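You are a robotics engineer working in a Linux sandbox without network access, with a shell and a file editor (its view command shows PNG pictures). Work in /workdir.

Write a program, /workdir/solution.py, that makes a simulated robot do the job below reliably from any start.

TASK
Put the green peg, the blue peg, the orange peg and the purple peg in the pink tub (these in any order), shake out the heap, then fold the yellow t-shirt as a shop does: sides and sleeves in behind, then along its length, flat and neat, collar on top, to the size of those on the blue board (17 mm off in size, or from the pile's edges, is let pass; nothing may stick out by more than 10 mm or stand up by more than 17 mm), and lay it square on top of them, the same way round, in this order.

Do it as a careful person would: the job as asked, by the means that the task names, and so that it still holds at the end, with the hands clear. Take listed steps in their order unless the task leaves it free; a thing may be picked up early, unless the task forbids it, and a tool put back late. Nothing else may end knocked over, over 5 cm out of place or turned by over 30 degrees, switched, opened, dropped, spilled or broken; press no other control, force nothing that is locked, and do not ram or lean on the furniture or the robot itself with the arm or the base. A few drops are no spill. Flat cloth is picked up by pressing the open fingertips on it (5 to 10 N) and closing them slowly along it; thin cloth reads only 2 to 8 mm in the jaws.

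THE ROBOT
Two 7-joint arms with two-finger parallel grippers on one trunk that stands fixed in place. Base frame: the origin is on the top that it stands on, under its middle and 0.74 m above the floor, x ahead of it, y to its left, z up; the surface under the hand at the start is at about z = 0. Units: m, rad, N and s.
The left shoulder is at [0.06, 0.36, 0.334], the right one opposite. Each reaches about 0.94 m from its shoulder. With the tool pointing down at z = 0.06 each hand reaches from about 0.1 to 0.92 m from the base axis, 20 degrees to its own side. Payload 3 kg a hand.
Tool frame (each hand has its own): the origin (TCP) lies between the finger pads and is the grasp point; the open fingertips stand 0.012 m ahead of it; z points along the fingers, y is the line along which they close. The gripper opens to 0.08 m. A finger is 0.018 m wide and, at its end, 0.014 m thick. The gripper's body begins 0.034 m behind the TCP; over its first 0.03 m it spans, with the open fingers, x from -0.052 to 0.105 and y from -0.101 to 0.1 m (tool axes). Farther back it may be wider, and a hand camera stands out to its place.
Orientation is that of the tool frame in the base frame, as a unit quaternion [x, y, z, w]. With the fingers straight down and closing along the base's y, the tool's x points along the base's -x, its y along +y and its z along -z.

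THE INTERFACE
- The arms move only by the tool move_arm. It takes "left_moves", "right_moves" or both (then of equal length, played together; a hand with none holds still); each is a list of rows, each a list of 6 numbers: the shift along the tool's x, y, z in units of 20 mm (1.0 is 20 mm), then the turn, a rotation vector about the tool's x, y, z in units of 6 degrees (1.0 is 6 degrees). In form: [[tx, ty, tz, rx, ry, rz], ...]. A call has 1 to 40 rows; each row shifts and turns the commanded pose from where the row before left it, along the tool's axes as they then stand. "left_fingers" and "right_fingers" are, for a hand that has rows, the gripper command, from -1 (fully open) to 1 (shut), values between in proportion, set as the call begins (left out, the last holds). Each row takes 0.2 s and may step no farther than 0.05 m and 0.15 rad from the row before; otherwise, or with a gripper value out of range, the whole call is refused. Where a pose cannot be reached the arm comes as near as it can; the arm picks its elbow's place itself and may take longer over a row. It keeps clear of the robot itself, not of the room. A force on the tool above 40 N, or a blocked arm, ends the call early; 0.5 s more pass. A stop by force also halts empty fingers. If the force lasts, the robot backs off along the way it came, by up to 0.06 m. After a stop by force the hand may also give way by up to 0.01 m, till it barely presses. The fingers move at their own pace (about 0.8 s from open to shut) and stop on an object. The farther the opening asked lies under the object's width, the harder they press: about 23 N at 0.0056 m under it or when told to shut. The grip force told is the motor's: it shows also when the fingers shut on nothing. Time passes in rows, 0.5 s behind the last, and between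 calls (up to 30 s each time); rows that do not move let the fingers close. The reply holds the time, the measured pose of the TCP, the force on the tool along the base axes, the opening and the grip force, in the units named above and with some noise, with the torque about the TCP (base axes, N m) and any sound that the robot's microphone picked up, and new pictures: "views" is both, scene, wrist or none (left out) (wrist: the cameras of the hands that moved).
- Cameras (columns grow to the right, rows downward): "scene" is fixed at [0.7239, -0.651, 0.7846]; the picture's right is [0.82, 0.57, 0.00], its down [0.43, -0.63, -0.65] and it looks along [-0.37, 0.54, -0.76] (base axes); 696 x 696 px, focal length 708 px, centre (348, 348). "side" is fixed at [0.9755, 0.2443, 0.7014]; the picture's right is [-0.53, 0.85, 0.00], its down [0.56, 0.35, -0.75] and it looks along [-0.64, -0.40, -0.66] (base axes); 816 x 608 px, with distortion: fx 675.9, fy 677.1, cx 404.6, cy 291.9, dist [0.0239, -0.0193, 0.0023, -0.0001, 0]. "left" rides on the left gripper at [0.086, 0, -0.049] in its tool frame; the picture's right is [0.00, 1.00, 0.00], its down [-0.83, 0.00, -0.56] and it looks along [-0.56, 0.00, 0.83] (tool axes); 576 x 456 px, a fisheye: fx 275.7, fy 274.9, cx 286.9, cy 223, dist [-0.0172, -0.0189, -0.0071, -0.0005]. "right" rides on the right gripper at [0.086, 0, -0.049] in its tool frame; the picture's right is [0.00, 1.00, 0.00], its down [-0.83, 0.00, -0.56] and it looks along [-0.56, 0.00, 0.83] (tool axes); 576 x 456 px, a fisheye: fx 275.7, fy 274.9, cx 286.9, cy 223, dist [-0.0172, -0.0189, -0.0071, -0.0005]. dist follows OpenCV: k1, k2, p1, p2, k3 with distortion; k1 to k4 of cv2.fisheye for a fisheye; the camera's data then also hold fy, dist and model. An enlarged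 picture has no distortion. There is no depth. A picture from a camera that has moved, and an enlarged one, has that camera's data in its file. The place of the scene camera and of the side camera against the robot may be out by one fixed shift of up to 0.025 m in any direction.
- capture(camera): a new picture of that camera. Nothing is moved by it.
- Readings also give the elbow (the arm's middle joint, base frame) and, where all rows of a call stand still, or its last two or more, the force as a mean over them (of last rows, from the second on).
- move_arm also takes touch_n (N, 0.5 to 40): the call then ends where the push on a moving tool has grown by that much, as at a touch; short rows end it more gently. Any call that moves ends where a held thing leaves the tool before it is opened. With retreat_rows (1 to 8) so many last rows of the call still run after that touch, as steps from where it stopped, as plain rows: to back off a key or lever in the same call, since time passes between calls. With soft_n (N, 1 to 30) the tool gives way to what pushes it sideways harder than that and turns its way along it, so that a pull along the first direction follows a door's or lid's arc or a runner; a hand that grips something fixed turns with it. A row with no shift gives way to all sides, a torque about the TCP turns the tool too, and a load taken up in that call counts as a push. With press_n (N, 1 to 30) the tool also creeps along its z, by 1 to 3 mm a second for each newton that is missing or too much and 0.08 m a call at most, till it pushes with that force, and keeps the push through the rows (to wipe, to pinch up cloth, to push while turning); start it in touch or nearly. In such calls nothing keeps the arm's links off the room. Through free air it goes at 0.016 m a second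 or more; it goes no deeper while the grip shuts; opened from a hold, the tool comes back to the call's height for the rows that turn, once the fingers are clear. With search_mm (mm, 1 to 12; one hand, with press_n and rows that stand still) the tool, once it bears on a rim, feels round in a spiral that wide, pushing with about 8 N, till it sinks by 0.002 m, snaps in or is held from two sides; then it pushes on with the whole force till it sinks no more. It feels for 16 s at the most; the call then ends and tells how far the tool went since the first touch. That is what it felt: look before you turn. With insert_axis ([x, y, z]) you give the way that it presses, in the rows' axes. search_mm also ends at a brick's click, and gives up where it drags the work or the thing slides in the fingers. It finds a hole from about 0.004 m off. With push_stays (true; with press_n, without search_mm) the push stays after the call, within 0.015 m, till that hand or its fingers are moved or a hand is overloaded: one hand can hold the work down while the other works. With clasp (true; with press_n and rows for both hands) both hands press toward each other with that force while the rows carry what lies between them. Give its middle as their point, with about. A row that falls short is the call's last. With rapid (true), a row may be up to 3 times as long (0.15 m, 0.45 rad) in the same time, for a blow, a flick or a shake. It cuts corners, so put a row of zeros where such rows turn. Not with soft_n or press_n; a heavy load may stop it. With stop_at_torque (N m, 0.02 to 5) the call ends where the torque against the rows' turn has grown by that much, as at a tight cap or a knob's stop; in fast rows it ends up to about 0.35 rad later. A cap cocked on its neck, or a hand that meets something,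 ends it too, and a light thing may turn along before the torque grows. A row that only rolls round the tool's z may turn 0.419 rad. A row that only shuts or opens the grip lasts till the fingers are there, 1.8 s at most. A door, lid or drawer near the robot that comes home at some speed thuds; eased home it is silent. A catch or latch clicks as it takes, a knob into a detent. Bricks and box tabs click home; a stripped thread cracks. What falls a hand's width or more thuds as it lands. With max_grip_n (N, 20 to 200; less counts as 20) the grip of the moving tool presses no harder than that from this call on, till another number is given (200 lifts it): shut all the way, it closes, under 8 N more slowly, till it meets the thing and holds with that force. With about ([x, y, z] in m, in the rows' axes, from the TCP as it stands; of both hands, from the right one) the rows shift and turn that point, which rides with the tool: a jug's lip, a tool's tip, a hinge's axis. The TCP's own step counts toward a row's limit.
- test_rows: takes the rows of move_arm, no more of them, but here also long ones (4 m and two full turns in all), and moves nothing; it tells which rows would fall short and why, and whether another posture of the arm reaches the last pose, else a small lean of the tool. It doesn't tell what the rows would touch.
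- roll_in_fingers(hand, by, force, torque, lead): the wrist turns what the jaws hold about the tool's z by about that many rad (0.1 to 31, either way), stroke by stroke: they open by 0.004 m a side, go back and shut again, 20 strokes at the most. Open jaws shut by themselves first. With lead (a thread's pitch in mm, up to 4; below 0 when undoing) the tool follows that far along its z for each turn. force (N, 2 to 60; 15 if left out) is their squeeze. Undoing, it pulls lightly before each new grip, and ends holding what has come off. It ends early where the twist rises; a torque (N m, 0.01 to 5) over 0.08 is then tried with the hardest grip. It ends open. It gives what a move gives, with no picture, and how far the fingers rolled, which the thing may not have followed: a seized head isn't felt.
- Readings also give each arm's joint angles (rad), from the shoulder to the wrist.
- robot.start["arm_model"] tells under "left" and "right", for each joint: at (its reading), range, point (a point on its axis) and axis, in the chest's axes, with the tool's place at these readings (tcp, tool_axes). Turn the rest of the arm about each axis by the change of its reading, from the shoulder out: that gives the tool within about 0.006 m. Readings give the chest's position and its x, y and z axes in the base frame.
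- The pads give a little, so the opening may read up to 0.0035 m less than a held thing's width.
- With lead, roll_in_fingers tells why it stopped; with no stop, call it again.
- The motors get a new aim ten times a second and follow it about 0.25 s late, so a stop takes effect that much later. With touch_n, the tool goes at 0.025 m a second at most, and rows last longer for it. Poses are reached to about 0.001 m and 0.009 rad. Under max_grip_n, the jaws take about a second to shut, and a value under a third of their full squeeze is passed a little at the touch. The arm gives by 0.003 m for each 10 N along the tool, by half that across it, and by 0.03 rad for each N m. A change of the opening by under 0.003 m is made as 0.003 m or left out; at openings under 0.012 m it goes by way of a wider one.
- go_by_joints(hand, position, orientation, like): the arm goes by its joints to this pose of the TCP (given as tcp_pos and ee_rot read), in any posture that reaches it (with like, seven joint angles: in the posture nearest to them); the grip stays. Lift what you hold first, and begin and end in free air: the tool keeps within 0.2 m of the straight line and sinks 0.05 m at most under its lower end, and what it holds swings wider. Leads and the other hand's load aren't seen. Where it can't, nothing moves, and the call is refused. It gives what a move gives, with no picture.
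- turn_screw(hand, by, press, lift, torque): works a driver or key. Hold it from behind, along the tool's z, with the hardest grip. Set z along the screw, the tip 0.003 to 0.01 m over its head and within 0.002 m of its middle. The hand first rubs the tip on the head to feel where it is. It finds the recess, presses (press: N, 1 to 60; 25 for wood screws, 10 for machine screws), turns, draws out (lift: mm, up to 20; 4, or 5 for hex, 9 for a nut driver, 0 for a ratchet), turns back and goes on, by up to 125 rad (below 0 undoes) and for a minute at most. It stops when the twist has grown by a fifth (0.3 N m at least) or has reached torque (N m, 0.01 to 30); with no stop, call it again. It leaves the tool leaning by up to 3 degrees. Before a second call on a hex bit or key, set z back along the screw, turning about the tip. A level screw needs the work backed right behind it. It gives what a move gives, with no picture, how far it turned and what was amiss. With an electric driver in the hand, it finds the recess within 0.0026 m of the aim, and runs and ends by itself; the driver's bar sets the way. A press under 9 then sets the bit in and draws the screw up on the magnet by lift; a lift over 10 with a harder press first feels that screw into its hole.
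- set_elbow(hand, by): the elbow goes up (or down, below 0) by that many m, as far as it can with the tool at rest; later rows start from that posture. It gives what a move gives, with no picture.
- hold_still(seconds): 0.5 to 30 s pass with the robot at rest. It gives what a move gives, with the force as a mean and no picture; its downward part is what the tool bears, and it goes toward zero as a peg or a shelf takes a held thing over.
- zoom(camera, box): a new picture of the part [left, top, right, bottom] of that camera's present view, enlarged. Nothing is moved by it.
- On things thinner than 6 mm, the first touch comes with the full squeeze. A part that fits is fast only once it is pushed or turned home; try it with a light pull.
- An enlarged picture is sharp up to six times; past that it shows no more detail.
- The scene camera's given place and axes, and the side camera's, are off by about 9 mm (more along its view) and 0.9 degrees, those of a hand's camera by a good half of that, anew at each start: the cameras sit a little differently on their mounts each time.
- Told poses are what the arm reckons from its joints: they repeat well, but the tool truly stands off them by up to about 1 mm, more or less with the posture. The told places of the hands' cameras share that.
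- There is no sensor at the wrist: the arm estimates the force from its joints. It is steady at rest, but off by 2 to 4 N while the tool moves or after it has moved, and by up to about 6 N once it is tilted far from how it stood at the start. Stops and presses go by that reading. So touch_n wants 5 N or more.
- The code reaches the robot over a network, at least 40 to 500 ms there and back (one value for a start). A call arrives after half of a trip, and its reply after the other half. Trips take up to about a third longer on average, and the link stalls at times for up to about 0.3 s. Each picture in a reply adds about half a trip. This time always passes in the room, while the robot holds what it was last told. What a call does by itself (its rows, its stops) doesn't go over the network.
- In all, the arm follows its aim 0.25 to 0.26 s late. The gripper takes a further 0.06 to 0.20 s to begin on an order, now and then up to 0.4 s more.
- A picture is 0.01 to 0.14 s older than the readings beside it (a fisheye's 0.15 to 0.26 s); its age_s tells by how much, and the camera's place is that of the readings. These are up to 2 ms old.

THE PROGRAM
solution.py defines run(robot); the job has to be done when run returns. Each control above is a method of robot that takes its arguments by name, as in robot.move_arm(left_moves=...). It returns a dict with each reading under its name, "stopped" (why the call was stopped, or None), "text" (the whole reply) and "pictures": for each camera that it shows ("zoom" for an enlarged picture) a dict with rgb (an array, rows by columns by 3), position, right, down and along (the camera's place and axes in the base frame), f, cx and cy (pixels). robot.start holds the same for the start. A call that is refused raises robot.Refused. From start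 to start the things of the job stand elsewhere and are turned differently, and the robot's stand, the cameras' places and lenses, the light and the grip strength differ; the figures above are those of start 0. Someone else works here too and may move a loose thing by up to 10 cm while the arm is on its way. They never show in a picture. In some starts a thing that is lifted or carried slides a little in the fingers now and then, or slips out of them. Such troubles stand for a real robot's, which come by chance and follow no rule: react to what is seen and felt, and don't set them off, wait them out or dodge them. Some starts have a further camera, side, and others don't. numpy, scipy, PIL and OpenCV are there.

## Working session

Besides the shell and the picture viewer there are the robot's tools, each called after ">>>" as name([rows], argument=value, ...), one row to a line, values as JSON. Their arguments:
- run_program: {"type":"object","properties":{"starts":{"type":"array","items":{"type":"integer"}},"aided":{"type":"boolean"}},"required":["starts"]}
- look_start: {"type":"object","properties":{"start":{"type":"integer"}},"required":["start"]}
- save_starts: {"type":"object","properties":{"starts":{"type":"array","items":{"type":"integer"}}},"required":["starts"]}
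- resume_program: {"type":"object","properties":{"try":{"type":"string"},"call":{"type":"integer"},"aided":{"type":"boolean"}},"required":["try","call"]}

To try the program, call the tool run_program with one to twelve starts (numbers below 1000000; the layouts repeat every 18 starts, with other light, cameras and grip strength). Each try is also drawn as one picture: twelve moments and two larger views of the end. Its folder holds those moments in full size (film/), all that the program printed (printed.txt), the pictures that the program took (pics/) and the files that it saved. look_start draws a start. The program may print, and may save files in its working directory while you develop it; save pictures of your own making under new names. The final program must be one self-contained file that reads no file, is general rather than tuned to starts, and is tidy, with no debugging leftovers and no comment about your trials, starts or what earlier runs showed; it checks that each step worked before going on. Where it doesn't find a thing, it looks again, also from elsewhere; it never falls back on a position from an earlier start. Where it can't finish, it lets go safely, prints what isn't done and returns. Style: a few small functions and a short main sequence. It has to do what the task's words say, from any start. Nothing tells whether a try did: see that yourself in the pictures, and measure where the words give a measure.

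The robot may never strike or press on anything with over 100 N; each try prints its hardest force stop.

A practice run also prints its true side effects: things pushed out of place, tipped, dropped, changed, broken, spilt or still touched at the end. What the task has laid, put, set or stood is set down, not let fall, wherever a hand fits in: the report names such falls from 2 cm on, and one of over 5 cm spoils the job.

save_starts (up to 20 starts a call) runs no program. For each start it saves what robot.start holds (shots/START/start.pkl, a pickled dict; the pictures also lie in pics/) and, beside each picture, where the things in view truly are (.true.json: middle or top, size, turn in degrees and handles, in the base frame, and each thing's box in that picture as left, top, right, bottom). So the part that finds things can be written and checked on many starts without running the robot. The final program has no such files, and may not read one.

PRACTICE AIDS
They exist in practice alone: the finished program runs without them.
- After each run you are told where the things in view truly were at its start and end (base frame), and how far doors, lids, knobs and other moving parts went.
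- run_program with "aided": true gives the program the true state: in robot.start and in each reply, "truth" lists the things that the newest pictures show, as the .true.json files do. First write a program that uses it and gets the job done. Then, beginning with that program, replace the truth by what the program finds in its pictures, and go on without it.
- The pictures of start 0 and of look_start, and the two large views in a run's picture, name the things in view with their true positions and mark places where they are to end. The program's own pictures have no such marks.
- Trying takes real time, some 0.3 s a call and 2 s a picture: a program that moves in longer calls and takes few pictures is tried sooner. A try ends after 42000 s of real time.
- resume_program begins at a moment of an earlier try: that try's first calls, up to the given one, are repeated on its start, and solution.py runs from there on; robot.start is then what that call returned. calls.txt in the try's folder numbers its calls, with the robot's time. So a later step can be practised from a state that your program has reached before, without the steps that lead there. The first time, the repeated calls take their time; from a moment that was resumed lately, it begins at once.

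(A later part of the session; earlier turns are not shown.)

>>> run_program(starts=[162,164,165,167,168,171], aided=true)

```text
start 162: the program ran to its end; ended at 3 s after 1 calls; force stops 0; side effects: none; picture: runs/013_start162/film.png
truly, at the start (base frame, m): green peg middle [0.622, 0.008, 0.009], turned 157.0 degrees; tub top [0.553, -0.319, 0.004], turned 114.0 degrees; blue peg middle [0.556, 0.096, 0.009], turned 135.0 degrees; orange peg middle [0.479, 0.177, 0.009], turned 149.0 degrees; purple peg middle [0.545, -0.037, 0.009], turned -84.0 degrees; yellow t-shirt middle [0.464, -0.528, 0.032], its own corners (two of the hem, then the upper outer ends) [[0.522, -0.473, 0.001], [0.471, -0.526, 0.001], [0.362, -0.484, 0.001], [0.555, -0.551, 0.001]], the middle of its top edge [0.385, -0.565, 0.005], 21% lying open; pink tub middle [0.553, -0.319, 0.028], turned 114.0 degrees
truly, at the end (base frame, m): green peg middle [0.622, 0.008, 0.009], turned 157.0 degrees; tub top [0.553, -0.319, 0.004], turned 114.0 degrees; blue peg middle [0.556, 0.096, 0.009], turned 135.0 degrees; orange peg middle [0.479, 0.177, 0.009], turned 149.0 degrees; purple peg middle [0.545, -0.037, 0.009], turned -84.0 degrees; yellow t-shirt middle [0.464, -0.528, 0.032], its own corners (two of the hem, then the upper outer ends) [[0.522, -0.473, 0.001], [0.471, -0.526, 0.001], [0.362, -0.484, 0.001], [0.555, -0.551, 0.001]], the middle of its top edge [0.385, -0.565, 0.005], 21% lying open
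start []
STOP 1 KeyError('laundry board') []
calls 1 real 15

start 164: the program ran to its end; ended at 3 s after 1 calls; force stops 0; side effects: none; picture: runs/013_start164/film.png
truly, at the start (base frame, m): green peg middle [0.625, 0.03, 0.009], turned 109.0 degrees; tub top [0.584, -0.331, 0.004], turned 142.0 degrees; blue peg middle [0.423, -0.004, 0.009], turned -14.0 degrees; orange peg middle [0.475, 0.162, 0.009], turned 157.0 degrees; purple peg middle [0.534, -0.005, 0.009], turned 109.0 degrees; yellow t-shirt middle [0.521, -0.531, 0.032], its own corners (two of the hem, then the upper outer ends) [[0.567, -0.466, 0.001], [0.527, -0.528, 0.001], [0.412, -0.508, 0.001], [0.615, -0.536, 0.001]], the middle of its top edge [0.45, -0.583, 0.005], 20% lying open; pink tub middle [0.584, -0.331, 0.028], turned 142.0 degrees; washing basin middle [0.795, -0.237, 0.03], turned 134.0 degrees
truly, at the end (base frame, m): green peg middle [0.625, 0.03, 0.009], turned 109.0 degrees; tub top [0.584, -0.331, 0.004], turned 142.0 degrees; blue peg middle [0.423, -0.004, 0.009], turned -14.0 degrees; orange peg middle [0.475, 0.162, 0.009], turned 157.0 degrees; purple peg middle [0.534, -0.005, 0.009], turned 109.0 degrees; yellow t-shirt middle [0.521, -0.531, 0.032], its own corners (two of the hem, then the upper outer ends) [[0.567, -0.466, 0.001], [0.527, -0.528, 0.001], [0.412, -0.508, 0.001], [0.615, -0.536, 0.001]], the middle of its top edge [0.45, -0.583, 0.005], 20% lying open
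start []
STOP 1 KeyError('laundry board') []
calls 1 real 19

start 165: the program ran to its end; ended at 4 s after 1 calls; force stops 0; side effects: none; picture: runs/013_start165/film.png
truly, at the start (base frame, m): green peg middle [0.543, -0.052, 0.009], turned 146.0 degrees; tub top [0.489, -0.373, 0.004], turned 153.0 degrees; blue peg middle [0.47, 0.006, 0.009], turned 152.0 degrees; orange peg middle [0.388, 0.094, 0.009], turned 28.0 degrees; purple peg middle [0.477, -0.124, 0.009], turned 151.0 degrees; yellow t-shirt middle [0.453, -0.627, 0.032], its own corners (two of the hem, then the upper outer ends) [[0.504, -0.566, 0.001], [0.46, -0.625, 0.001], [0.347, -0.595, 0.001], [0.546, -0.64, 0.001]], the middle of its top edge [0.378, -0.672, 0.005], 21% lying open; washing basin middle [0.679, -0.221, 0.03], turned 135.0 degrees; pink tub middle [0.489, -0.373, 0.028], turned 153.0 degrees
truly, at the end (base frame, m): green peg middle [0.543, -0.052, 0.009], turned 146.0 degrees; tub top [0.489, -0.373, 0.004], turned 153.0 degrees; blue peg middle [0.47, 0.006, 0.009], turned 152.0 degrees; orange peg middle [0.388, 0.094, 0.009], turned 28.0 degrees; purple peg middle [0.477, -0.124, 0.009], turned 151.0 degrees; yellow t-shirt middle [0.453, -0.627, 0.032], its own corners (two of the hem, then the upper outer ends) [[0.504, -0.566, 0.001], [0.46, -0.625, 0.001], [0.347, -0.595, 0.001], [0.546, -0.64, 0.001]], the middle of its top edge [0.378, -0.672, 0.005], 21% lying open
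start []
STOP 1 KeyError('laundry board') []
calls 1 real 18

start 167: the program ran to its end; ended at 4 s after 1 calls; force stops 0; side effects: none; picture: runs/013_start167/film.png
truly, at the start (base frame, m): green peg middle [0.662, 0.051, 0.009], turned -7.0 degrees; tub top [0.366, -0.13, 0.004], turned 103.0 degrees; blue peg middle [0.653, 0.136, 0.009], turned 80.0 degrees; orange peg middle [0.647, 0.281, 0.009], turned 115.0 degrees; purple peg middle [0.489, 0.083, 0.009], turned 91.0 degrees; yellow t-shirt middle [0.194, -0.167, 0.032], its own corners (two of the hem, then the upper outer ends) [[0.274, -0.163, 0.001], [0.201, -0.17, 0.001], [0.144, -0.068, 0.001], [0.25, -0.244, 0.001]], the middle of its top edge [0.11, -0.145, 0.005], 21% lying open; washing basin middle [0.584, -0.163, 0.03], turned 97.0 degrees; pink tub middle [0.366, -0.13, 0.028], turned 103.0 degrees; folded white t-shirt middle [0.543, 0.566, 0.039], turned 73.0 degrees; folded red t-shirt middle [0.545, 0.562, 0.018], turned 71.0 degrees; laundry board middle [0.545, 0.562, 0.004], turned 72.0 degrees
truly, at the end (base frame, m): green peg middle [0.662, 0.051, 0.009], turned -7.0 degrees; tub top [0.366, -0.13, 0.004], turned 103.0 degrees; blue peg middle [0.653, 0.136, 0.009], turned 80.0 degrees; orange peg middle [0.647, 0.281, 0.009], turned 115.0 degrees; purple peg middle [0.489, 0.083, 0.009], turned 91.0 degrees; yellow t-shirt middle [0.194, -0.167, 0.032], its own corners (two of the hem, then the upper outer ends) [[0.274, -0.163, 0.001], [0.201, -0.17, 0.001], [0.144, -0.068, 0.001], [0.25, -0.244, 0.001]], the middle of its top edge [0.11, -0.145, 0.005], 21% lying open
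start []
STOP 1 KeyError('laundry board') []
calls 1 real 19

start 168: the program ran to its end; ended at 3 s after 1 calls; force stops 0; side effects: none; picture: runs/013_start168/film.png
truly, at the start (base frame, m): green peg middle [0.616, 0.001, 0.009], turned -47.0 degrees; tub top [0.553, -0.306, 0.004], turned 157.0 degrees; blue peg middle [0.559, 0.077, 0.009], turned 140.0 degrees; orange peg middle [0.482, 0.179, 0.009], turned 121.0 degrees; purple peg middle [0.516, -0.062, 0.009], turned -93.0 degrees; yellow t-shirt middle [0.525, -0.53, 0.032], its own corners (two of the hem, then the upper outer ends) [[0.579, -0.472, 0.001], [0.532, -0.528, 0.001], [0.421, -0.493, 0.001], [0.618, -0.548, 0.001]], the middle of its top edge [0.448, -0.572, 0.005], 21% lying open; pink tub middle [0.553, -0.306, 0.028], turned 157.0 degrees; washing basin middle [0.736, -0.202, 0.03], turned 133.0 degrees
truly, at the end (base frame, m): green peg middle [0.616, 0.001, 0.009], turned -47.0 degrees; tub top [0.553, -0.306, 0.004], turned 157.0 degrees; blue peg middle [0.559, 0.077, 0.009], turned 140.0 degrees; orange peg middle [0.482, 0.179, 0.009], turned 121.0 degrees; purple peg middle [0.516, -0.062, 0.009], turned -93.0 degrees; yellow t-shirt middle [0.525, -0.53, 0.032], its own corners (two of the hem, then the upper outer ends) [[0.579, -0.472, 0.001], [0.532, -0.528, 0.001], [0.421, -0.493, 0.001], [0.618, -0.548, 0.001]], the middle of its top edge [0.448, -0.572, 0.005], 21% lying open
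start []
STOP 1 KeyError('laundry board') []
calls 1 real 21

start 171: the program ran to its end; ended at 3 s after 1 calls; force stops 0; side effects: none; picture: runs/013_start171/film.png
truly, at the start (base frame, m): green peg middle [0.625, 0.013, 0.009], turned 131.0 degrees; tub top [0.568, -0.315, 0.004], turned 124.0 degrees; blue peg middle [0.534, 0.085, 0.009], turned 171.0 degrees; orange peg middle [0.48, 0.149, 0.009], turned 146.0 degrees; purple peg middle [0.496, -0.135, 0.009], turned 49.0 degrees; yellow t-shirt middle [0.499, -0.551, 0.032], its own corners (two of the hem, then the upper outer ends) [[0.536, -0.481, 0.001], [0.505, -0.548, 0.001], [0.388, -0.543, 0.001], [0.593, -0.544, 0.001]], the middle of its top edge [0.436, -0.612, 0.005], 21% lying open; pink tub middle [0.568, -0.315, 0.028], turned 124.0 degrees
truly, at the end (base frame, m): green peg middle [0.625, 0.013, 0.009], turned 131.0 degrees; tub top [0.568, -0.315, 0.004], turned 124.0 degrees; blue peg middle [0.534, 0.085, 0.009], turned 171.0 degrees; orange peg middle [0.48, 0.149, 0.009], turned 146.0 degrees; purple peg middle [0.496, -0.135, 0.009], turned 49.0 degrees; yellow t-shirt middle [0.499, -0.551, 0.032], its own corners (two of the hem, then the upper outer ends) [[0.536, -0.481, 0.001], [0.505, -0.548, 0.001], [0.388, -0.543, 0.001], [0.593, -0.544, 0.001]], the middle of its top edge [0.436, -0.612, 0.005], 21% lying open
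start []
STOP 1 KeyError('laundry board') []
calls 1 real 21
```

```bash
cd /workdir; ls; ls src dev; cat dev/x3.py; cat dev/mk.sh; cat dev/log.py
```

```text
__pycache__
dev
pics
runs
shots
solution.py
src
start0
dev:
cal.py
chroma.py
colstat.py
dry.py
e2.py
e3.py
e4.py
e5.py
e6.py
e7.py
e8.py
ed.py
fake.py
fk7.py
geo.py
lab0.py
lay.py
lib0.py
lib1.py
log.py
looks.py
maps.py
mk.sh
o1.txt
o2.txt
p.out
sheet.py
synth.py
t_ap.py
t_cal.py
t_cal2.py
t_looks.py
t_site.py
t_strip.py
t_tab.py
use.py
v
x1.py
x2.py
x3.py

src:
p1_core.py
p2_eyes.py
p3_things.py
p4_work.py
p5_pegs.py
p6_cloth.py
VARIANTS = {162: dict(where='margin', n=12, tilt=0), 164: dict(where='margin', n=25, tilt=0), 165: dict(where='top', n=8, tilt=0),
            167: dict(where='top', n=20, tilt=0), 168: dict(where='margin', n=20, tilt=-10), 171: dict(where='margin', n=6, tilt=0)}
class Flat:
    def headroom(s, poses): return np.ones(len(poses))
def MAIN(robot):
    work = Work(robot); arms = work.arms; arms.table = Flat(); DEV['shots'] = False
    work.survey(SURVEY[:1])
    def show(tag, c=None):
        if c is not None: work.look(c, 0.2, 0.42)
        T = {t['name']: t for t in arms.state['truth']}
        print(tag, [(k[:12], T[k]['centre'], T[k]['yaw']) for k in ('laundry board', 'folded red t-shirt', 'folded white t-shirt') if k in T])
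        return T
    b = show('start')['laundry board']; c = np.array(b['centre'][:2]); yaw = b['yaw'] - 90; show('zoom', c)
    hand = 'left' if c[1] > 0.45 else 'right'; v = heading(yaw + 90); u = heading(yaw)
    at, z = (c - 0.11 * v + 0.02 * u, 0.022) if K['where'] == 'margin' else (c - 0.03 * v, 0.065)
    p = unwound(hand, pose_at(at, z, yaw + 90, K['tilt'])); move = np.r_[-0.07 * v, 0, 0, 0, 0]
    work.go({hand: raised(p, 0.12)}, opening=0.08)
    arms.follow({hand: [raised(p, z + 0.02), raised(p, z + 0.005), p]})
    arms.play({hand: np.tile(arms.pose(hand), (8, 1))}, press_n=K['n'], views='wrist'); print('pressed', arms.state[hand + '_tcp_pos'], arms.state[hand + '_force'])
    q = arms.pose(hand); arms.follow({hand: [q + move]}, step=0.007, press_n=K['n'], views='wrist'); print('dragged', arms.state[hand + '_tcp_pos'], arms.state[hand + '_force'])
    arms.follow({hand: [raised(arms.pose(hand), 0.13)]})
    b = show('pulled', c + move[:2])['laundry board']; c2 = np.array(b['centre'][:2]); yaw2 = b['yaw'] - 90
    v2 = heading(yaw2 + 90); p = unwound(hand, pose_at(c2 - 0.14 * v2, 0.0165, yaw2 + 90, -20)); e = pose_at(c - 0.123 * v, 0.0165, p[3] + yaw - yaw2, -20)
    work.go({hand: raised(p, 0.12)}, opening=0.08); arms.follow({hand: [raised(p, 0.03), p]})
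    arms.follow({hand: [e]}, step=0.007, views='wrist'); print('pushed', arms.state[hand + '_tcp_pos'], arms.state[hand + '_force'])
    arms.follow({hand: [e - np.r_[0.02 * v, 0, 0, 0, 0], raised(e - np.r_[0.02 * v, 0, 0, 0, 0], 0.13)]})
    show('back', c)
#!/bin/bash
# mk.sh [dev files...] : build solution.py
cd /workdir; cat src/p[0-9]_*.py > solution.py; for f in "$@"; do cat dev/$f.py >> solution.py; done; python3 -m py_compile solution.py && wc -l solution.py


# ---- dev: logging
import os, sys, time, pickle, traceback
START = int(os.getcwd().split('start')[-1]) if 'start' in os.getcwd() else 0
LOG = open('log.txt', 'w'); T0 = time.time(); DEV = dict(n=0, shots=True)
def log(*a): print(*a, file=LOG, flush=True)
def stack_names(): return '/'.join([f.name for f in traceback.extract_stack() if f.filename == __file__ or 'solution' in f.filename][2:-2][-4:])
def shirt_truth(r):
    for t in r.get('truth') or []:
        if t['name'] == 'yellow t-shirt': return {k: v for k, v in t.items() if k not in ('name', 'box')}
class Spy:
    def __init__(s, robot): s.r, s.start, s.Refused = robot, robot.start, robot.Refused
    def __getattr__(s, name):
        def call(**k):
            DEV['n'] += 1; where = stack_names()
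            if DEV['shots'] and name == 'move_arm' and k.get('views') == 'none' and ('max_grip_n' in k or 'rapid' in k or DEV.pop('snap', 0)): k['views'] = 'both'
            try: r = getattr(s.r, name)(**k)
            except s.Refused as e: log(DEV['n'], name, where, 'REFUSED', e); raise
            line = f"{DEV['n']} {name} {where} t={r.get('time')} real={time.time() - T0:.0f} {r.get('stopped') or ''}"
            for h in HANDS:
                if h + '_moves' in k and name == 'move_arm':
                    e = (Rotation.from_quat(r[h + '_ee_rot']) * DOWN.inv()).as_euler('ZYX', degrees=True).round().astype(int).tolist()
                    line += f" | {h[0]}{len(k.get(h + '_moves', []))} {r[h + '_tcp_pos']} {e} F{r[h + '_force']} g{r[h + '_finger_gap']} {r[h + '_grip_force']} el{np.round(r[h + '_elbow'], 2).tolist()}"
            log(line)
            extra = [l for l in r.get('text', '').split('\n') if l and l.split(':')[0].split('_')[-1] not in ('time', 'pos', 'rot', 'force', 'torque', 'gap', 'joint angles', 'elbow', 'chest position', 'chest axes', 'mean force') and 'joints allow' not in l]
            if extra: log('      ', extra)
            if r.get('pictures') and shirt_truth(r) and 'peg' not in where and 'survey' not in where:
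                DEV['truth'] = shirt_truth(r); log('      SHIRT', DEV['truth'])
            return r
        return call
_look = Work.look
def look_saved(s, middle, *a, **k):
    v = _look(s, middle, *a, **k); t = DEV.get('truth') or {}
    pickle.dump((v.picture, v.hand, v.tool.as_quat(), s.eyes.error, s.eyes.table_colour, middle, t), open(f"look{DEV['n']:03d}.pkl", 'wb'))
    return v
Work.look = look_saved
_app = Work.approach
def plan_logged(s, ways, upright, opening):
    W = _app(s, ways, upright, opening); log('   PLAN lack %.3f' % tilted(s.table, W, upright, 0)[1])
    for h in W: log('      ', h, [[*q[:3].round(3).tolist(), *q[3:].round().astype(int).tolist()] for q in W[h]])
    return W
Work.approach = plan_logged
_lay = lay_down
def lay_snapped(arms, ways, *a, **k):
    if DEV['shots']:
        z = next(iter(ways.values()))[:-2, 2]; top = max([i for i in range(len(z)) if z[i] > z.max() - 0.045])
        DEV['snap'] = 1; arms.follow(part(ways, 0, top + 1), step=0.04); ways = part(ways, top + 1); DEV['snap'] = 1
    return _lay(arms, ways, *a, **k)
lay_down = lay_snapped
_run = run
def run(robot):
    K.update(VARIANTS.get(START, {})); log(K)
    try: (MAIN or _run)(Spy(robot))
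    except Exception as e:
        log(traceback.format_exc()); print('STOP', DEV['n'], repr(e), [f.name for f in traceback.extract_tb(e.__traceback__)][2:])
    print('calls', DEV['n'], 'real %.0f' % (time.time() - T0))
MAIN = None; VARIANTS = {}
```

```bash
cd /workdir; wc -l src/*
```

```text
  250 src/p1_core.py
  135 src/p2_eyes.py
   91 src/p3_things.py
  127 src/p4_work.py
  105 src/p5_pegs.py
  317 src/p6_cloth.py
 1025 total
```

```bash
cd /workdir; cat src/p1_core.py src/p2_eyes.py
```

```text
"""Put four pegs in a tub, shake out a t-shirt, fold it and lay it on a pile.

A pose is [x, y, z, yaw, pitch, roll] (m, degrees). With no pitch or roll the fingers point down and close along
yaw + 90, and the hand's camera looks toward yaw; a positive pitch raises the camera's side.
"""
import itertools
import re

import cv2
import numpy as np
from scipy import ndimage
from scipy.optimize import least_squares
from scipy.spatial.transform import Rotation

HANDS = ("left", "right")
SHOULDER = {"left": np.array([0.06, 0.36, 0.334]), "right": np.array([0.06, -0.36, 0.334])}
WRIST_MIDDLE = {"left": -47, "right": 45}  # yaw, from the arm's bearing, in the middle of the last joint's range
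PARK = {"left": np.array([0.3, 0.66, 0.32, 0, 0, 0]), "right": np.array([0.38, -0.58, 0.32, 15, 0, 0])}
DOWN = Rotation.from_quat([0, 1, 0, 0])
LENS = np.array([0.086, 0, -0.049])
TRAVEL_Z = 0.15
# Spheres (x, y, z, radius; tool frame) that enclose a gripper and its wrist.
HAND_SPHERES = np.array([[0, y, -0.066, 0.04] for y in (-0.07, -0.025, 0.025, 0.07)]
                        + [[0, 0, z, 0.055] for z in (-0.13, -0.19, -0.25)]
                        + [[0, y, -0.01, 0.025] for y in (-0.025, 0.025)]
                        + [[0.08, 0, -0.06, 0.035], [-0.028, 0, -0.055, 0.03], [-0.058, 0, -0.13, 0.04]])
POSTS = np.array([[0, 0, 0.9, 0.06], [0.06, 0.36, 0.36, 0.11], [0.06, -0.36, 0.36, 0.11]])  # x, y, height, radius
# Points on the underside of a gripper's body and camera.
UNDERSIDE = np.array([[x, y, -0.034] for x in (-0.022, 0.022) for y in np.linspace(-0.101, 0.101, 11)]
                     + [[x, y, -0.06] for x in (-0.032, 0.032) for y in np.linspace(-0.101, 0.101, 5)]
                     + [[x, y, -0.034] for x in (-0.052, 0.05, 0.08, 0.105) for y in (-0.022, 0.022)])
FINGERS = np.array([[x, y, 0.004] for x in (-0.009, 0.009) for y in (-0.03, 0, 0.03)])


class Trouble(Exception):
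    """A step did not go as planned."""


# ---------------------------------------------------------------- geometry

def heading(degrees):
    return np.stack([np.cos(np.radians(degrees)), np.sin(np.radians(degrees))], -1)


def bearing(vector):
    return np.degrees(np.arctan2(vector[..., 1], vector[..., 0]))


def wrap(degrees):
    return (degrees + 180) % 360 - 180


def norm(vectors):
    return np.linalg.norm(vectors, axis=-1)


def unit(vectors):
    return vectors / (norm(vectors)[..., None] + 1e-12)


def pose_at(xy, z, yaw=0.0, pitch=0.0, roll=0.0):
    return np.array([xy[0], xy[1], z, yaw, pitch, roll], float)


def raised(pose, z):
    return pose_at(pose, z, *pose[3:])


def rotation(poses):
    return Rotation.from_euler("ZYX", poses[..., 3:], degrees=True) * DOWN


def on_tool(poses, points):
    """Base coordinates of points that ride with the tool, for each pose."""
    return poses[:, None, :3] + np.einsum("nij,kj->nki", rotation(poses).as_matrix(), points)


def wrist_turn(hand, poses):
    """How far the last joint stands from the middle of its range."""
    return poses[..., 3] - bearing(poses[..., :2] - SHOULDER[hand][:2]) - WRIST_MIDDLE[hand]


def unwound(hand, pose):
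    """The same pose with its yaw counted within the last joint's range."""
    turn = wrist_turn(hand, pose)
    return pose + [0, 0, 0, wrap(turn) - turn, 0, 0]


def wrists(hand, poses):
    """The wrist's centre, from the shoulder."""
    axis = rotation(poses).as_matrix()[..., 2]
    flange = poses[:, :3] - 0.207 * axis - SHOULDER[hand]
    out = flange * [1, 1, 0]
    return flange - 0.088 * unit(out - axis * np.sum(out * axis, 1, keepdims=True))


def reach_margin(hand, poses):
    """About how many metres the poses lie inside what the arm reaches."""
    stretch = norm(wrists(hand, poses))
    return np.min([stretch - 0.215, 0.69 - stretch, (152 - abs(wrist_turn(hand, poses))) / 500], 0)


def arm_spheres(hand, poses):
    """Centres and radii of spheres round the hand and the forearm, with the elbow up."""
    wrist = wrists(hand, poses)
    along = np.clip((norm(wrist) ** 2 - 0.047) / (2 * norm(wrist)), -0.32, 0.32)[:, None]
    up = unit([0, 0, 1] - unit(wrist) * unit(wrist)[:, 2:])
    elbow = unit(wrist) * along + up * np.sqrt(0.327 ** 2 - along ** 2)
    forearm = SHOULDER[hand] + wrist[:, None] + np.linspace(0, 1, 5)[:, None] * (elbow - wrist)[:, None]
    return (np.concatenate([on_tool(poses, HAND_SPHERES[:, :3]), forearm], 1),
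            np.concatenate([HAND_SPHERES[:, 3], [0.075] * 5]))


def arms_apart(paths, crosswise=False):
    """The distance between the two arms at each step of their paths, or for each pair of a left and a right pose."""
    (left, left_radii), (right, right_radii) = (arm_spheres(hand, paths[hand]) for hand in HANDS)
    left = left[:, None] if crosswise else left
    squares = norm(left)[..., None] ** 2 + norm(right)[..., None, :] ** 2 - 2 * left @ right.swapaxes(1, 2)
    return (np.sqrt(abs(squares)) - left_radii[:, None] - right_radii).min((-1, -2))


def body_margin(poses):
    """The distance of a gripper from the mast and from the arms' bases."""
    centres = on_tool(poses, HAND_SPHERES[:, :3])[:, :, None]
    offsets = centres - np.concatenate([np.broadcast_to(POSTS[:, :2], centres.shape[:2] + (3, 2)),
                                        np.minimum(centres[..., 2:], POSTS[:, 2:3])], -1)
    return (norm(offsets) - POSTS[:, 3] - HAND_SPHERES[:, 3:]).min((1, 2))


def part(ways, first, last=None):
    return {hand: way[first:last] for hand, way in ways.items()}


def interpolate(waypoints, step=0.048, turn=0.145):
    """Rows for each hand from its first waypoint through the others, the hands keeping time."""
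    rows = {hand: [] for hand in waypoints}
    for legs in zip(*(zip(way[:-1], way[1:]) for way in waypoints.values())):
        need = max(max(norm(b[:3] - a[:3]) / step, np.radians(np.hypot(*(b - a)[4:]) + abs(b[3] - a[3])) / turn)
                   for a, b in legs)
        for hand, (a, b) in zip(waypoints, legs):
            rows[hand] += list(np.linspace(a, b, max(1, int(np.ceil(need))) + 1)[1:])
    return {hand: np.array(path) for hand, path in rows.items()}


def swing(hand, start, end):
    """Waypoints through free air: up, round the shoulder, and down."""
    a, b = (np.r_[norm(p[:2] - SHOULDER[hand][:2]), bearing(p[:2] - SHOULDER[hand][:2]), max(p[2], TRAVEL_Z), p[3:]]
            for p in (start, end))
    arc = [pose_at(SHOULDER[hand][:2] + p[0] * heading(p[1]), *p[2:]) for p in np.linspace(a, b, 3)]
    return [start] + arc + [end]


def camera_at(hand, position, yaw, pitch=22):
    """The pose that puts the hand's camera at a position."""
    pose = pose_at(position, position[2], yaw, pitch)
    pose[:3] -= rotation(pose).apply(LENS)
    return unwound(hand, pose)


# ---------------------------------------------------------------- moving

class Arms:
    """The robot's two arms; every move is checked before and after."""

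    def __init__(self, robot):
        self.robot, self.state, self.table = robot, robot.start, None

    def pose(self, hand):
        angles = (Rotation.from_quat(self.state[hand + "_ee_rot"]) * DOWN.inv()).as_euler("ZYX", degrees=True)
        return unwound(hand, np.r_[self.state[hand + "_tcp_pos"], angles])

    def opening(self, hand):
        return self.state[hand + "_finger_gap"]

    def clear(self, paths):
        """Whether the arms stay apart, or at least come no closer than they are."""
        count = len(next(iter(paths.values())))
        now = {hand: self.pose(hand)[None] for hand in HANDS}
        both = {hand: paths.get(hand, now[hand].repeat(count, 0)) for hand in HANDS}
        return arms_apart(both).min() > min(0.015, arms_apart(now)[0] - 0.003)

    def rows(self, paths):
        """Paths of poses as the robot's rows."""
        rows = {}
        for hand, path in paths.items():
            poses = np.vstack([self.pose(hand), path])
            turns = rotation(poses)
            shifts = turns[:-1].inv().apply(np.diff(poses[:, :3], axis=0)) / 0.02
            rows[hand + "_moves"] = np.c_[shifts, (turns[:-1].inv() * turns[1:]).as_rotvec(True) / 6].tolist()
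        return rows

    def shortfall(self, waypoints):
        """By how much the arms would fall short of waypoints; nothing moves."""
        paths = interpolate({hand: [self.pose(hand), *way] for hand, way in waypoints.items()}, 0.3, 0.8)
        reply = self.robot.test_rows(**self.rows(part(paths, 0, 40)))
        return max([float(m) + 0.1 * float(rad) for m, rad in re.findall(r"by ([\d.]+) m and ([\d.]+) rad", reply["text"])], default=0)

    def play(self, paths, opening=None, views="none", **options):
        """Run rows of poses, past any that are just out of reach; raise Trouble where the arms don't get there."""
        while True:
            if not self.clear(paths):
                raise Trouble("the arms would meet")
            count = len(next(iter(paths.values())))
            fingers = {hand + "_fingers": float(np.clip(1 - opening / 0.04, -1, 1)) for hand in paths if opening is not None}
            try:
                self.state = self.robot.move_arm(**self.rows(part(paths, 0, 40)), **fingers, **options,
                                                 views=views if count <= 40 else "none")
            except self.robot.Refused as refusal:
                raise Trouble(f"a move was refused: {refusal}")
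            if self.state["stopped"]:
                if "touch_n" in options:
                    return
                raise Trouble(f"a move was stopped: {self.state['stopped']}")
            done = min([int(row) for row in re.findall(r"as far as the arm can: row (\d+)", self.state["text"])] + [count, 40])
            miss = max(norm(self.pose(hand)[:3] - path[done - 1, :3]) for hand, path in paths.items())
            if miss > (0.012 if done == count and "press_n" not in options else 0.04):
                raise Trouble("a place is out of reach")
            if done == count:
                return
            paths = interpolate({hand: [self.pose(hand), *path[done:]] for hand, path in paths.items()}, 0.0499, 0.149)

    def follow(self, waypoints, step=0.048, **options):
        """Go through waypoints, rising where a gripper's body would meet something."""
        paths = interpolate({hand: [self.pose(hand), *way] for hand, way in waypoints.items()}, step)
        for path in paths.values():
            path[:, 2] -= self.table.headroom(path).clip(None, 0) if self.table else 0
        self.play(interpolate({hand: [self.pose(hand), *path] for hand, path in paths.items()}, 0.049, 0.148), **options)

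    def shut(self, hands, sink=0.0, **options):
        """Shut the fingers and wait for their grip; gives the openings."""
        for depth in (sink, 0, 0):
            self.play({hand: self.pose(hand) - [[0, 0, depth, 0, 0, 0]] * np.ones((2, 1)) for hand in hands}, opening=0, **options)
            if min(self.state[hand + "_grip_force"] for hand in hands) > 10:
                break
        return [self.opening(hand) for hand in hands]

    def travel(self, goals, **options):
        """Take empty hands through free air, together or else one after the other."""
        ways = {hand: swing(hand, self.pose(hand), goal) for hand, goal in goals.items()}
        for waits in [None, *ways]:
            timed = {hand: way if waits is None else [way[0]] * 4 + way if hand == waits else way + [way[-1]] * 4
                     for hand, way in ways.items()}
            timed = {hand: way + [way[-1]] for hand, way in timed.items()}
            paths = interpolate(timed)
            if self.clear(paths):
                return self.play(paths, **options)
        if all(goal is PARK[hand] for hand, goal in goals.items()):
            raise Trouble("the arms are in each other's way")
        self.travel(PARK)
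        self.follow({hand: swing(hand, self.pose(hand), goal) + [goal] for hand, goal in goals.items()}, **options)


# ---------------------------------------------------------------- seeing

CELL = 0.002
# Each colour as a range of directions (degrees) and of distances from the table's own colour, in log chroma.
COLOURS = {"table": (0, 360, 0, 0.17), "yellow": (80, 135, 0.2, 9), "green": (140, 195, 0.25, 9),
           "orange": (15, 78, 0.19, 9), "blue": (195, 255, 0.6, 9), "purple": (258, 310, 0.3, 9),
           "pink": (262, 325, 0.24, 0.8), "board": (200, 240, 0.56, 0.9), "white": (205, 250, 0.3, 0.55)}


class View:
    """One picture from a hand's camera."""

    def __init__(self, eyes, hand, picture, tool):
        self.eyes, self.hand, self.picture, self.tool = eyes, hand, picture, tool
        light = np.log(cv2.GaussianBlur(picture["rgb"].astype("f4"), (0, 0), 0.7) + 8)
        self.grey, chroma = light.mean(2), -np.diff(light, axis=2)
        if hand not in eyes.table_colour:
            wood = chroma[(chroma.min(2) > 0.12) & (np.ptp(chroma, axis=2) < 0.3)]
            eyes.table_colour[hand] = np.median(wood, 0)
        self.chroma = (chroma - eyes.table_colour[hand]).astype("f4")

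    def mount(self, error=None):
        """The camera's place and axes, put right by the error of its mount."""
        error = self.eyes.error[self.hand] if error is None else error
        axes = np.array([self.picture[name] for name in ("right", "down", "along")])
        return (self.picture["position"] + self.tool.apply(error[:3]),
                Rotation.from_rotvec(self.tool.apply(error[3:])).apply(axes))

    def pixels(self, points):
        """Where points show in the picture; far outside it where the fingers hide them."""
        position, axes = self.mount()
        x, y, z = np.moveaxis((points - position) @ axes.T, -1, 0)
        scale, picture = 1 / np.maximum(z, 1e-3), self.picture
        if "dist" in picture:
            angle = np.arctan2(np.hypot(x, y), z)
            scale = angle * np.polyval([*picture["dist"][::-1], 1], angle ** 2) / (np.hypot(x, y) + 1e-9)
        pixels = np.stack([picture["cx"] + picture["f"] * scale * x,
                           picture["cy"] + picture.get("fy", picture["f"]) * scale * y], -1)
        return np.where(((y < 0.27 * z) & (z > 0.55 * np.hypot(x, y)))[..., None], pixels, -99).astype("f4")

    def sample(self, layer, grid, z):
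        """A layer of the picture as it falls on a grid of places at one height; NaN where unseen."""
        pixels = self.pixels(np.dstack([grid, np.full(grid.shape[:2], z)]))
        return cv2.remap(layer, pixels, None, cv2.INTER_LINEAR, borderValue=(np.nan,) * 4)

    def shows(self, grid, z, *colours):
        """1 where one of the colours shows on the grid, 0 where none does, NaN where unseen."""
        chroma = self.sample(self.chroma, grid, z)
        hue, strength = bearing(chroma) % 360, norm(chroma)
        found = [(hue >= a) & (hue <= b) & (strength >= low) & (strength < high)
                 for a, b, low, high in map(COLOURS.get, colours)]
        return np.where(np.isnan(strength), np.nan, np.any(found, 0))


def grid_about(middle, half, yaw=0.0, cell=CELL):
    """Places on the table round a point; rows run along yaw, columns to its left."""
    along, across = (np.arange(-round(h / cell), round(h / cell) + 1) * cell for h in np.broadcast_to(half, 2))
    return np.asarray(middle) + along[:, None, None] * heading(yaw) + across[None, :, None] * heading(yaw + 90)


TABLE = grid_about([0.5, 0], [0.62, 1.0], cell=0.003)


def disc(radius):
    return cv2.getStructuringElement(cv2.MORPH_ELLIPSE, (2 * radius + 1,) * 2)


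def opened(mask, radius):
    return cv2.morphologyEx(mask.astype("u1"), cv2.MORPH_OPEN, disc(radius)) > 0


def closed(mask, radius):
    return cv2.morphologyEx(mask.astype("u1"), cv2.MORPH_CLOSE, disc(radius)) > 0


def blobs(mask, least=1):
    """The connected parts of a mask with at least so many cells, the largest first."""
    count, labels, stats, _ = cv2.connectedComponentsWithStats(mask.astype("u1"))
    return [labels == i for i in sorted(range(1, count), key=lambda i: -stats[i, 4]) if stats[i, 4] >= least]


def box_round(points):
    """The smallest rectangle round points: middle, (length, width), and the bearing of its length."""
    middle, size, yaw = cv2.minAreaRect(points.astype("f4"))
    return np.array(middle), np.array(sorted(size)[::-1]), yaw if size[0] >= size[1] else yaw + 90


class Eyes:
    """The two hand cameras."""

    def __init__(self):
        self.error = {hand: np.zeros(6) for hand in HANDS}
        self.table_colour = {}

    def view(self, state, hand, name=None):
        return View(self, hand, state["pictures"][name or hand], Rotation.from_quat(state[hand + "_ee_rot"]))

    def calibrate(self, sightings):
        """Find the mounts' errors from (view, name, place) sightings of pegs that lie still."""
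        rays = []
        for view, name, place in sightings:
            position, axes = view.mount()
            rays.append(axes @ (np.r_[place, PEG_Z] - position))
        names = np.array([name for _, name, _ in sightings])

        def misses(values):
            errors, places = dict(zip(HANDS, values.reshape(2, 6) * MOUNT_PLAY)), []
            for (view, _, _), ray in zip(sightings, rays):
                position, axes = view.mount(errors[view.hand])
                way = ray @ axes
                places.append(position[:2] + way[:2] * (PEG_Z - position[2]) / way[2])
            places, weights = np.array(places), 1 / (0.0005 + 0.003 * norm(np.array(rays)))
            for name in set(names):
                places[names == name] -= np.average(places[names == name], 0, weights[names == name] ** 2)
            return np.r_[(places * weights[:, None]).ravel(), values]

        self.error = dict(zip(HANDS, least_squares(misses, np.zeros(12), loss="soft_l1").x.reshape(2, 6) * MOUNT_PLAY))


PEG_Z = 0.013
MOUNT_PLAY = np.array([0.004] * 3 + [0.007] * 3)


def pegs_in(view, colour, grid):
    """Middle and bearing of all that looks like a peg of that colour on the bare table."""
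    seen, table, found = view.shows(grid, PEG_Z, colour), view.shows(grid, PEG_Z, "table") == 1, []
    cell = norm(grid[1, 0] - grid[0, 0])
    for blob in blobs(closed(seen == 1, 1), 0.0005 / cell ** 2):
        middle, (length, width), _ = box_round(grid[blob])
        rim = (cv2.dilate(blob.astype("u1"), disc(round(0.012 / cell))) > 0) & ~blob
        if 0.052 < length < 0.095 and 0.011 < width < 0.048 and table[rim].mean() > 0.35 and not np.isnan(seen[rim]).any():
            found.append((grid[blob].mean(0), bearing(np.linalg.eigh(np.cov(grid[blob].T))[1][:, 1])))
    return found
```

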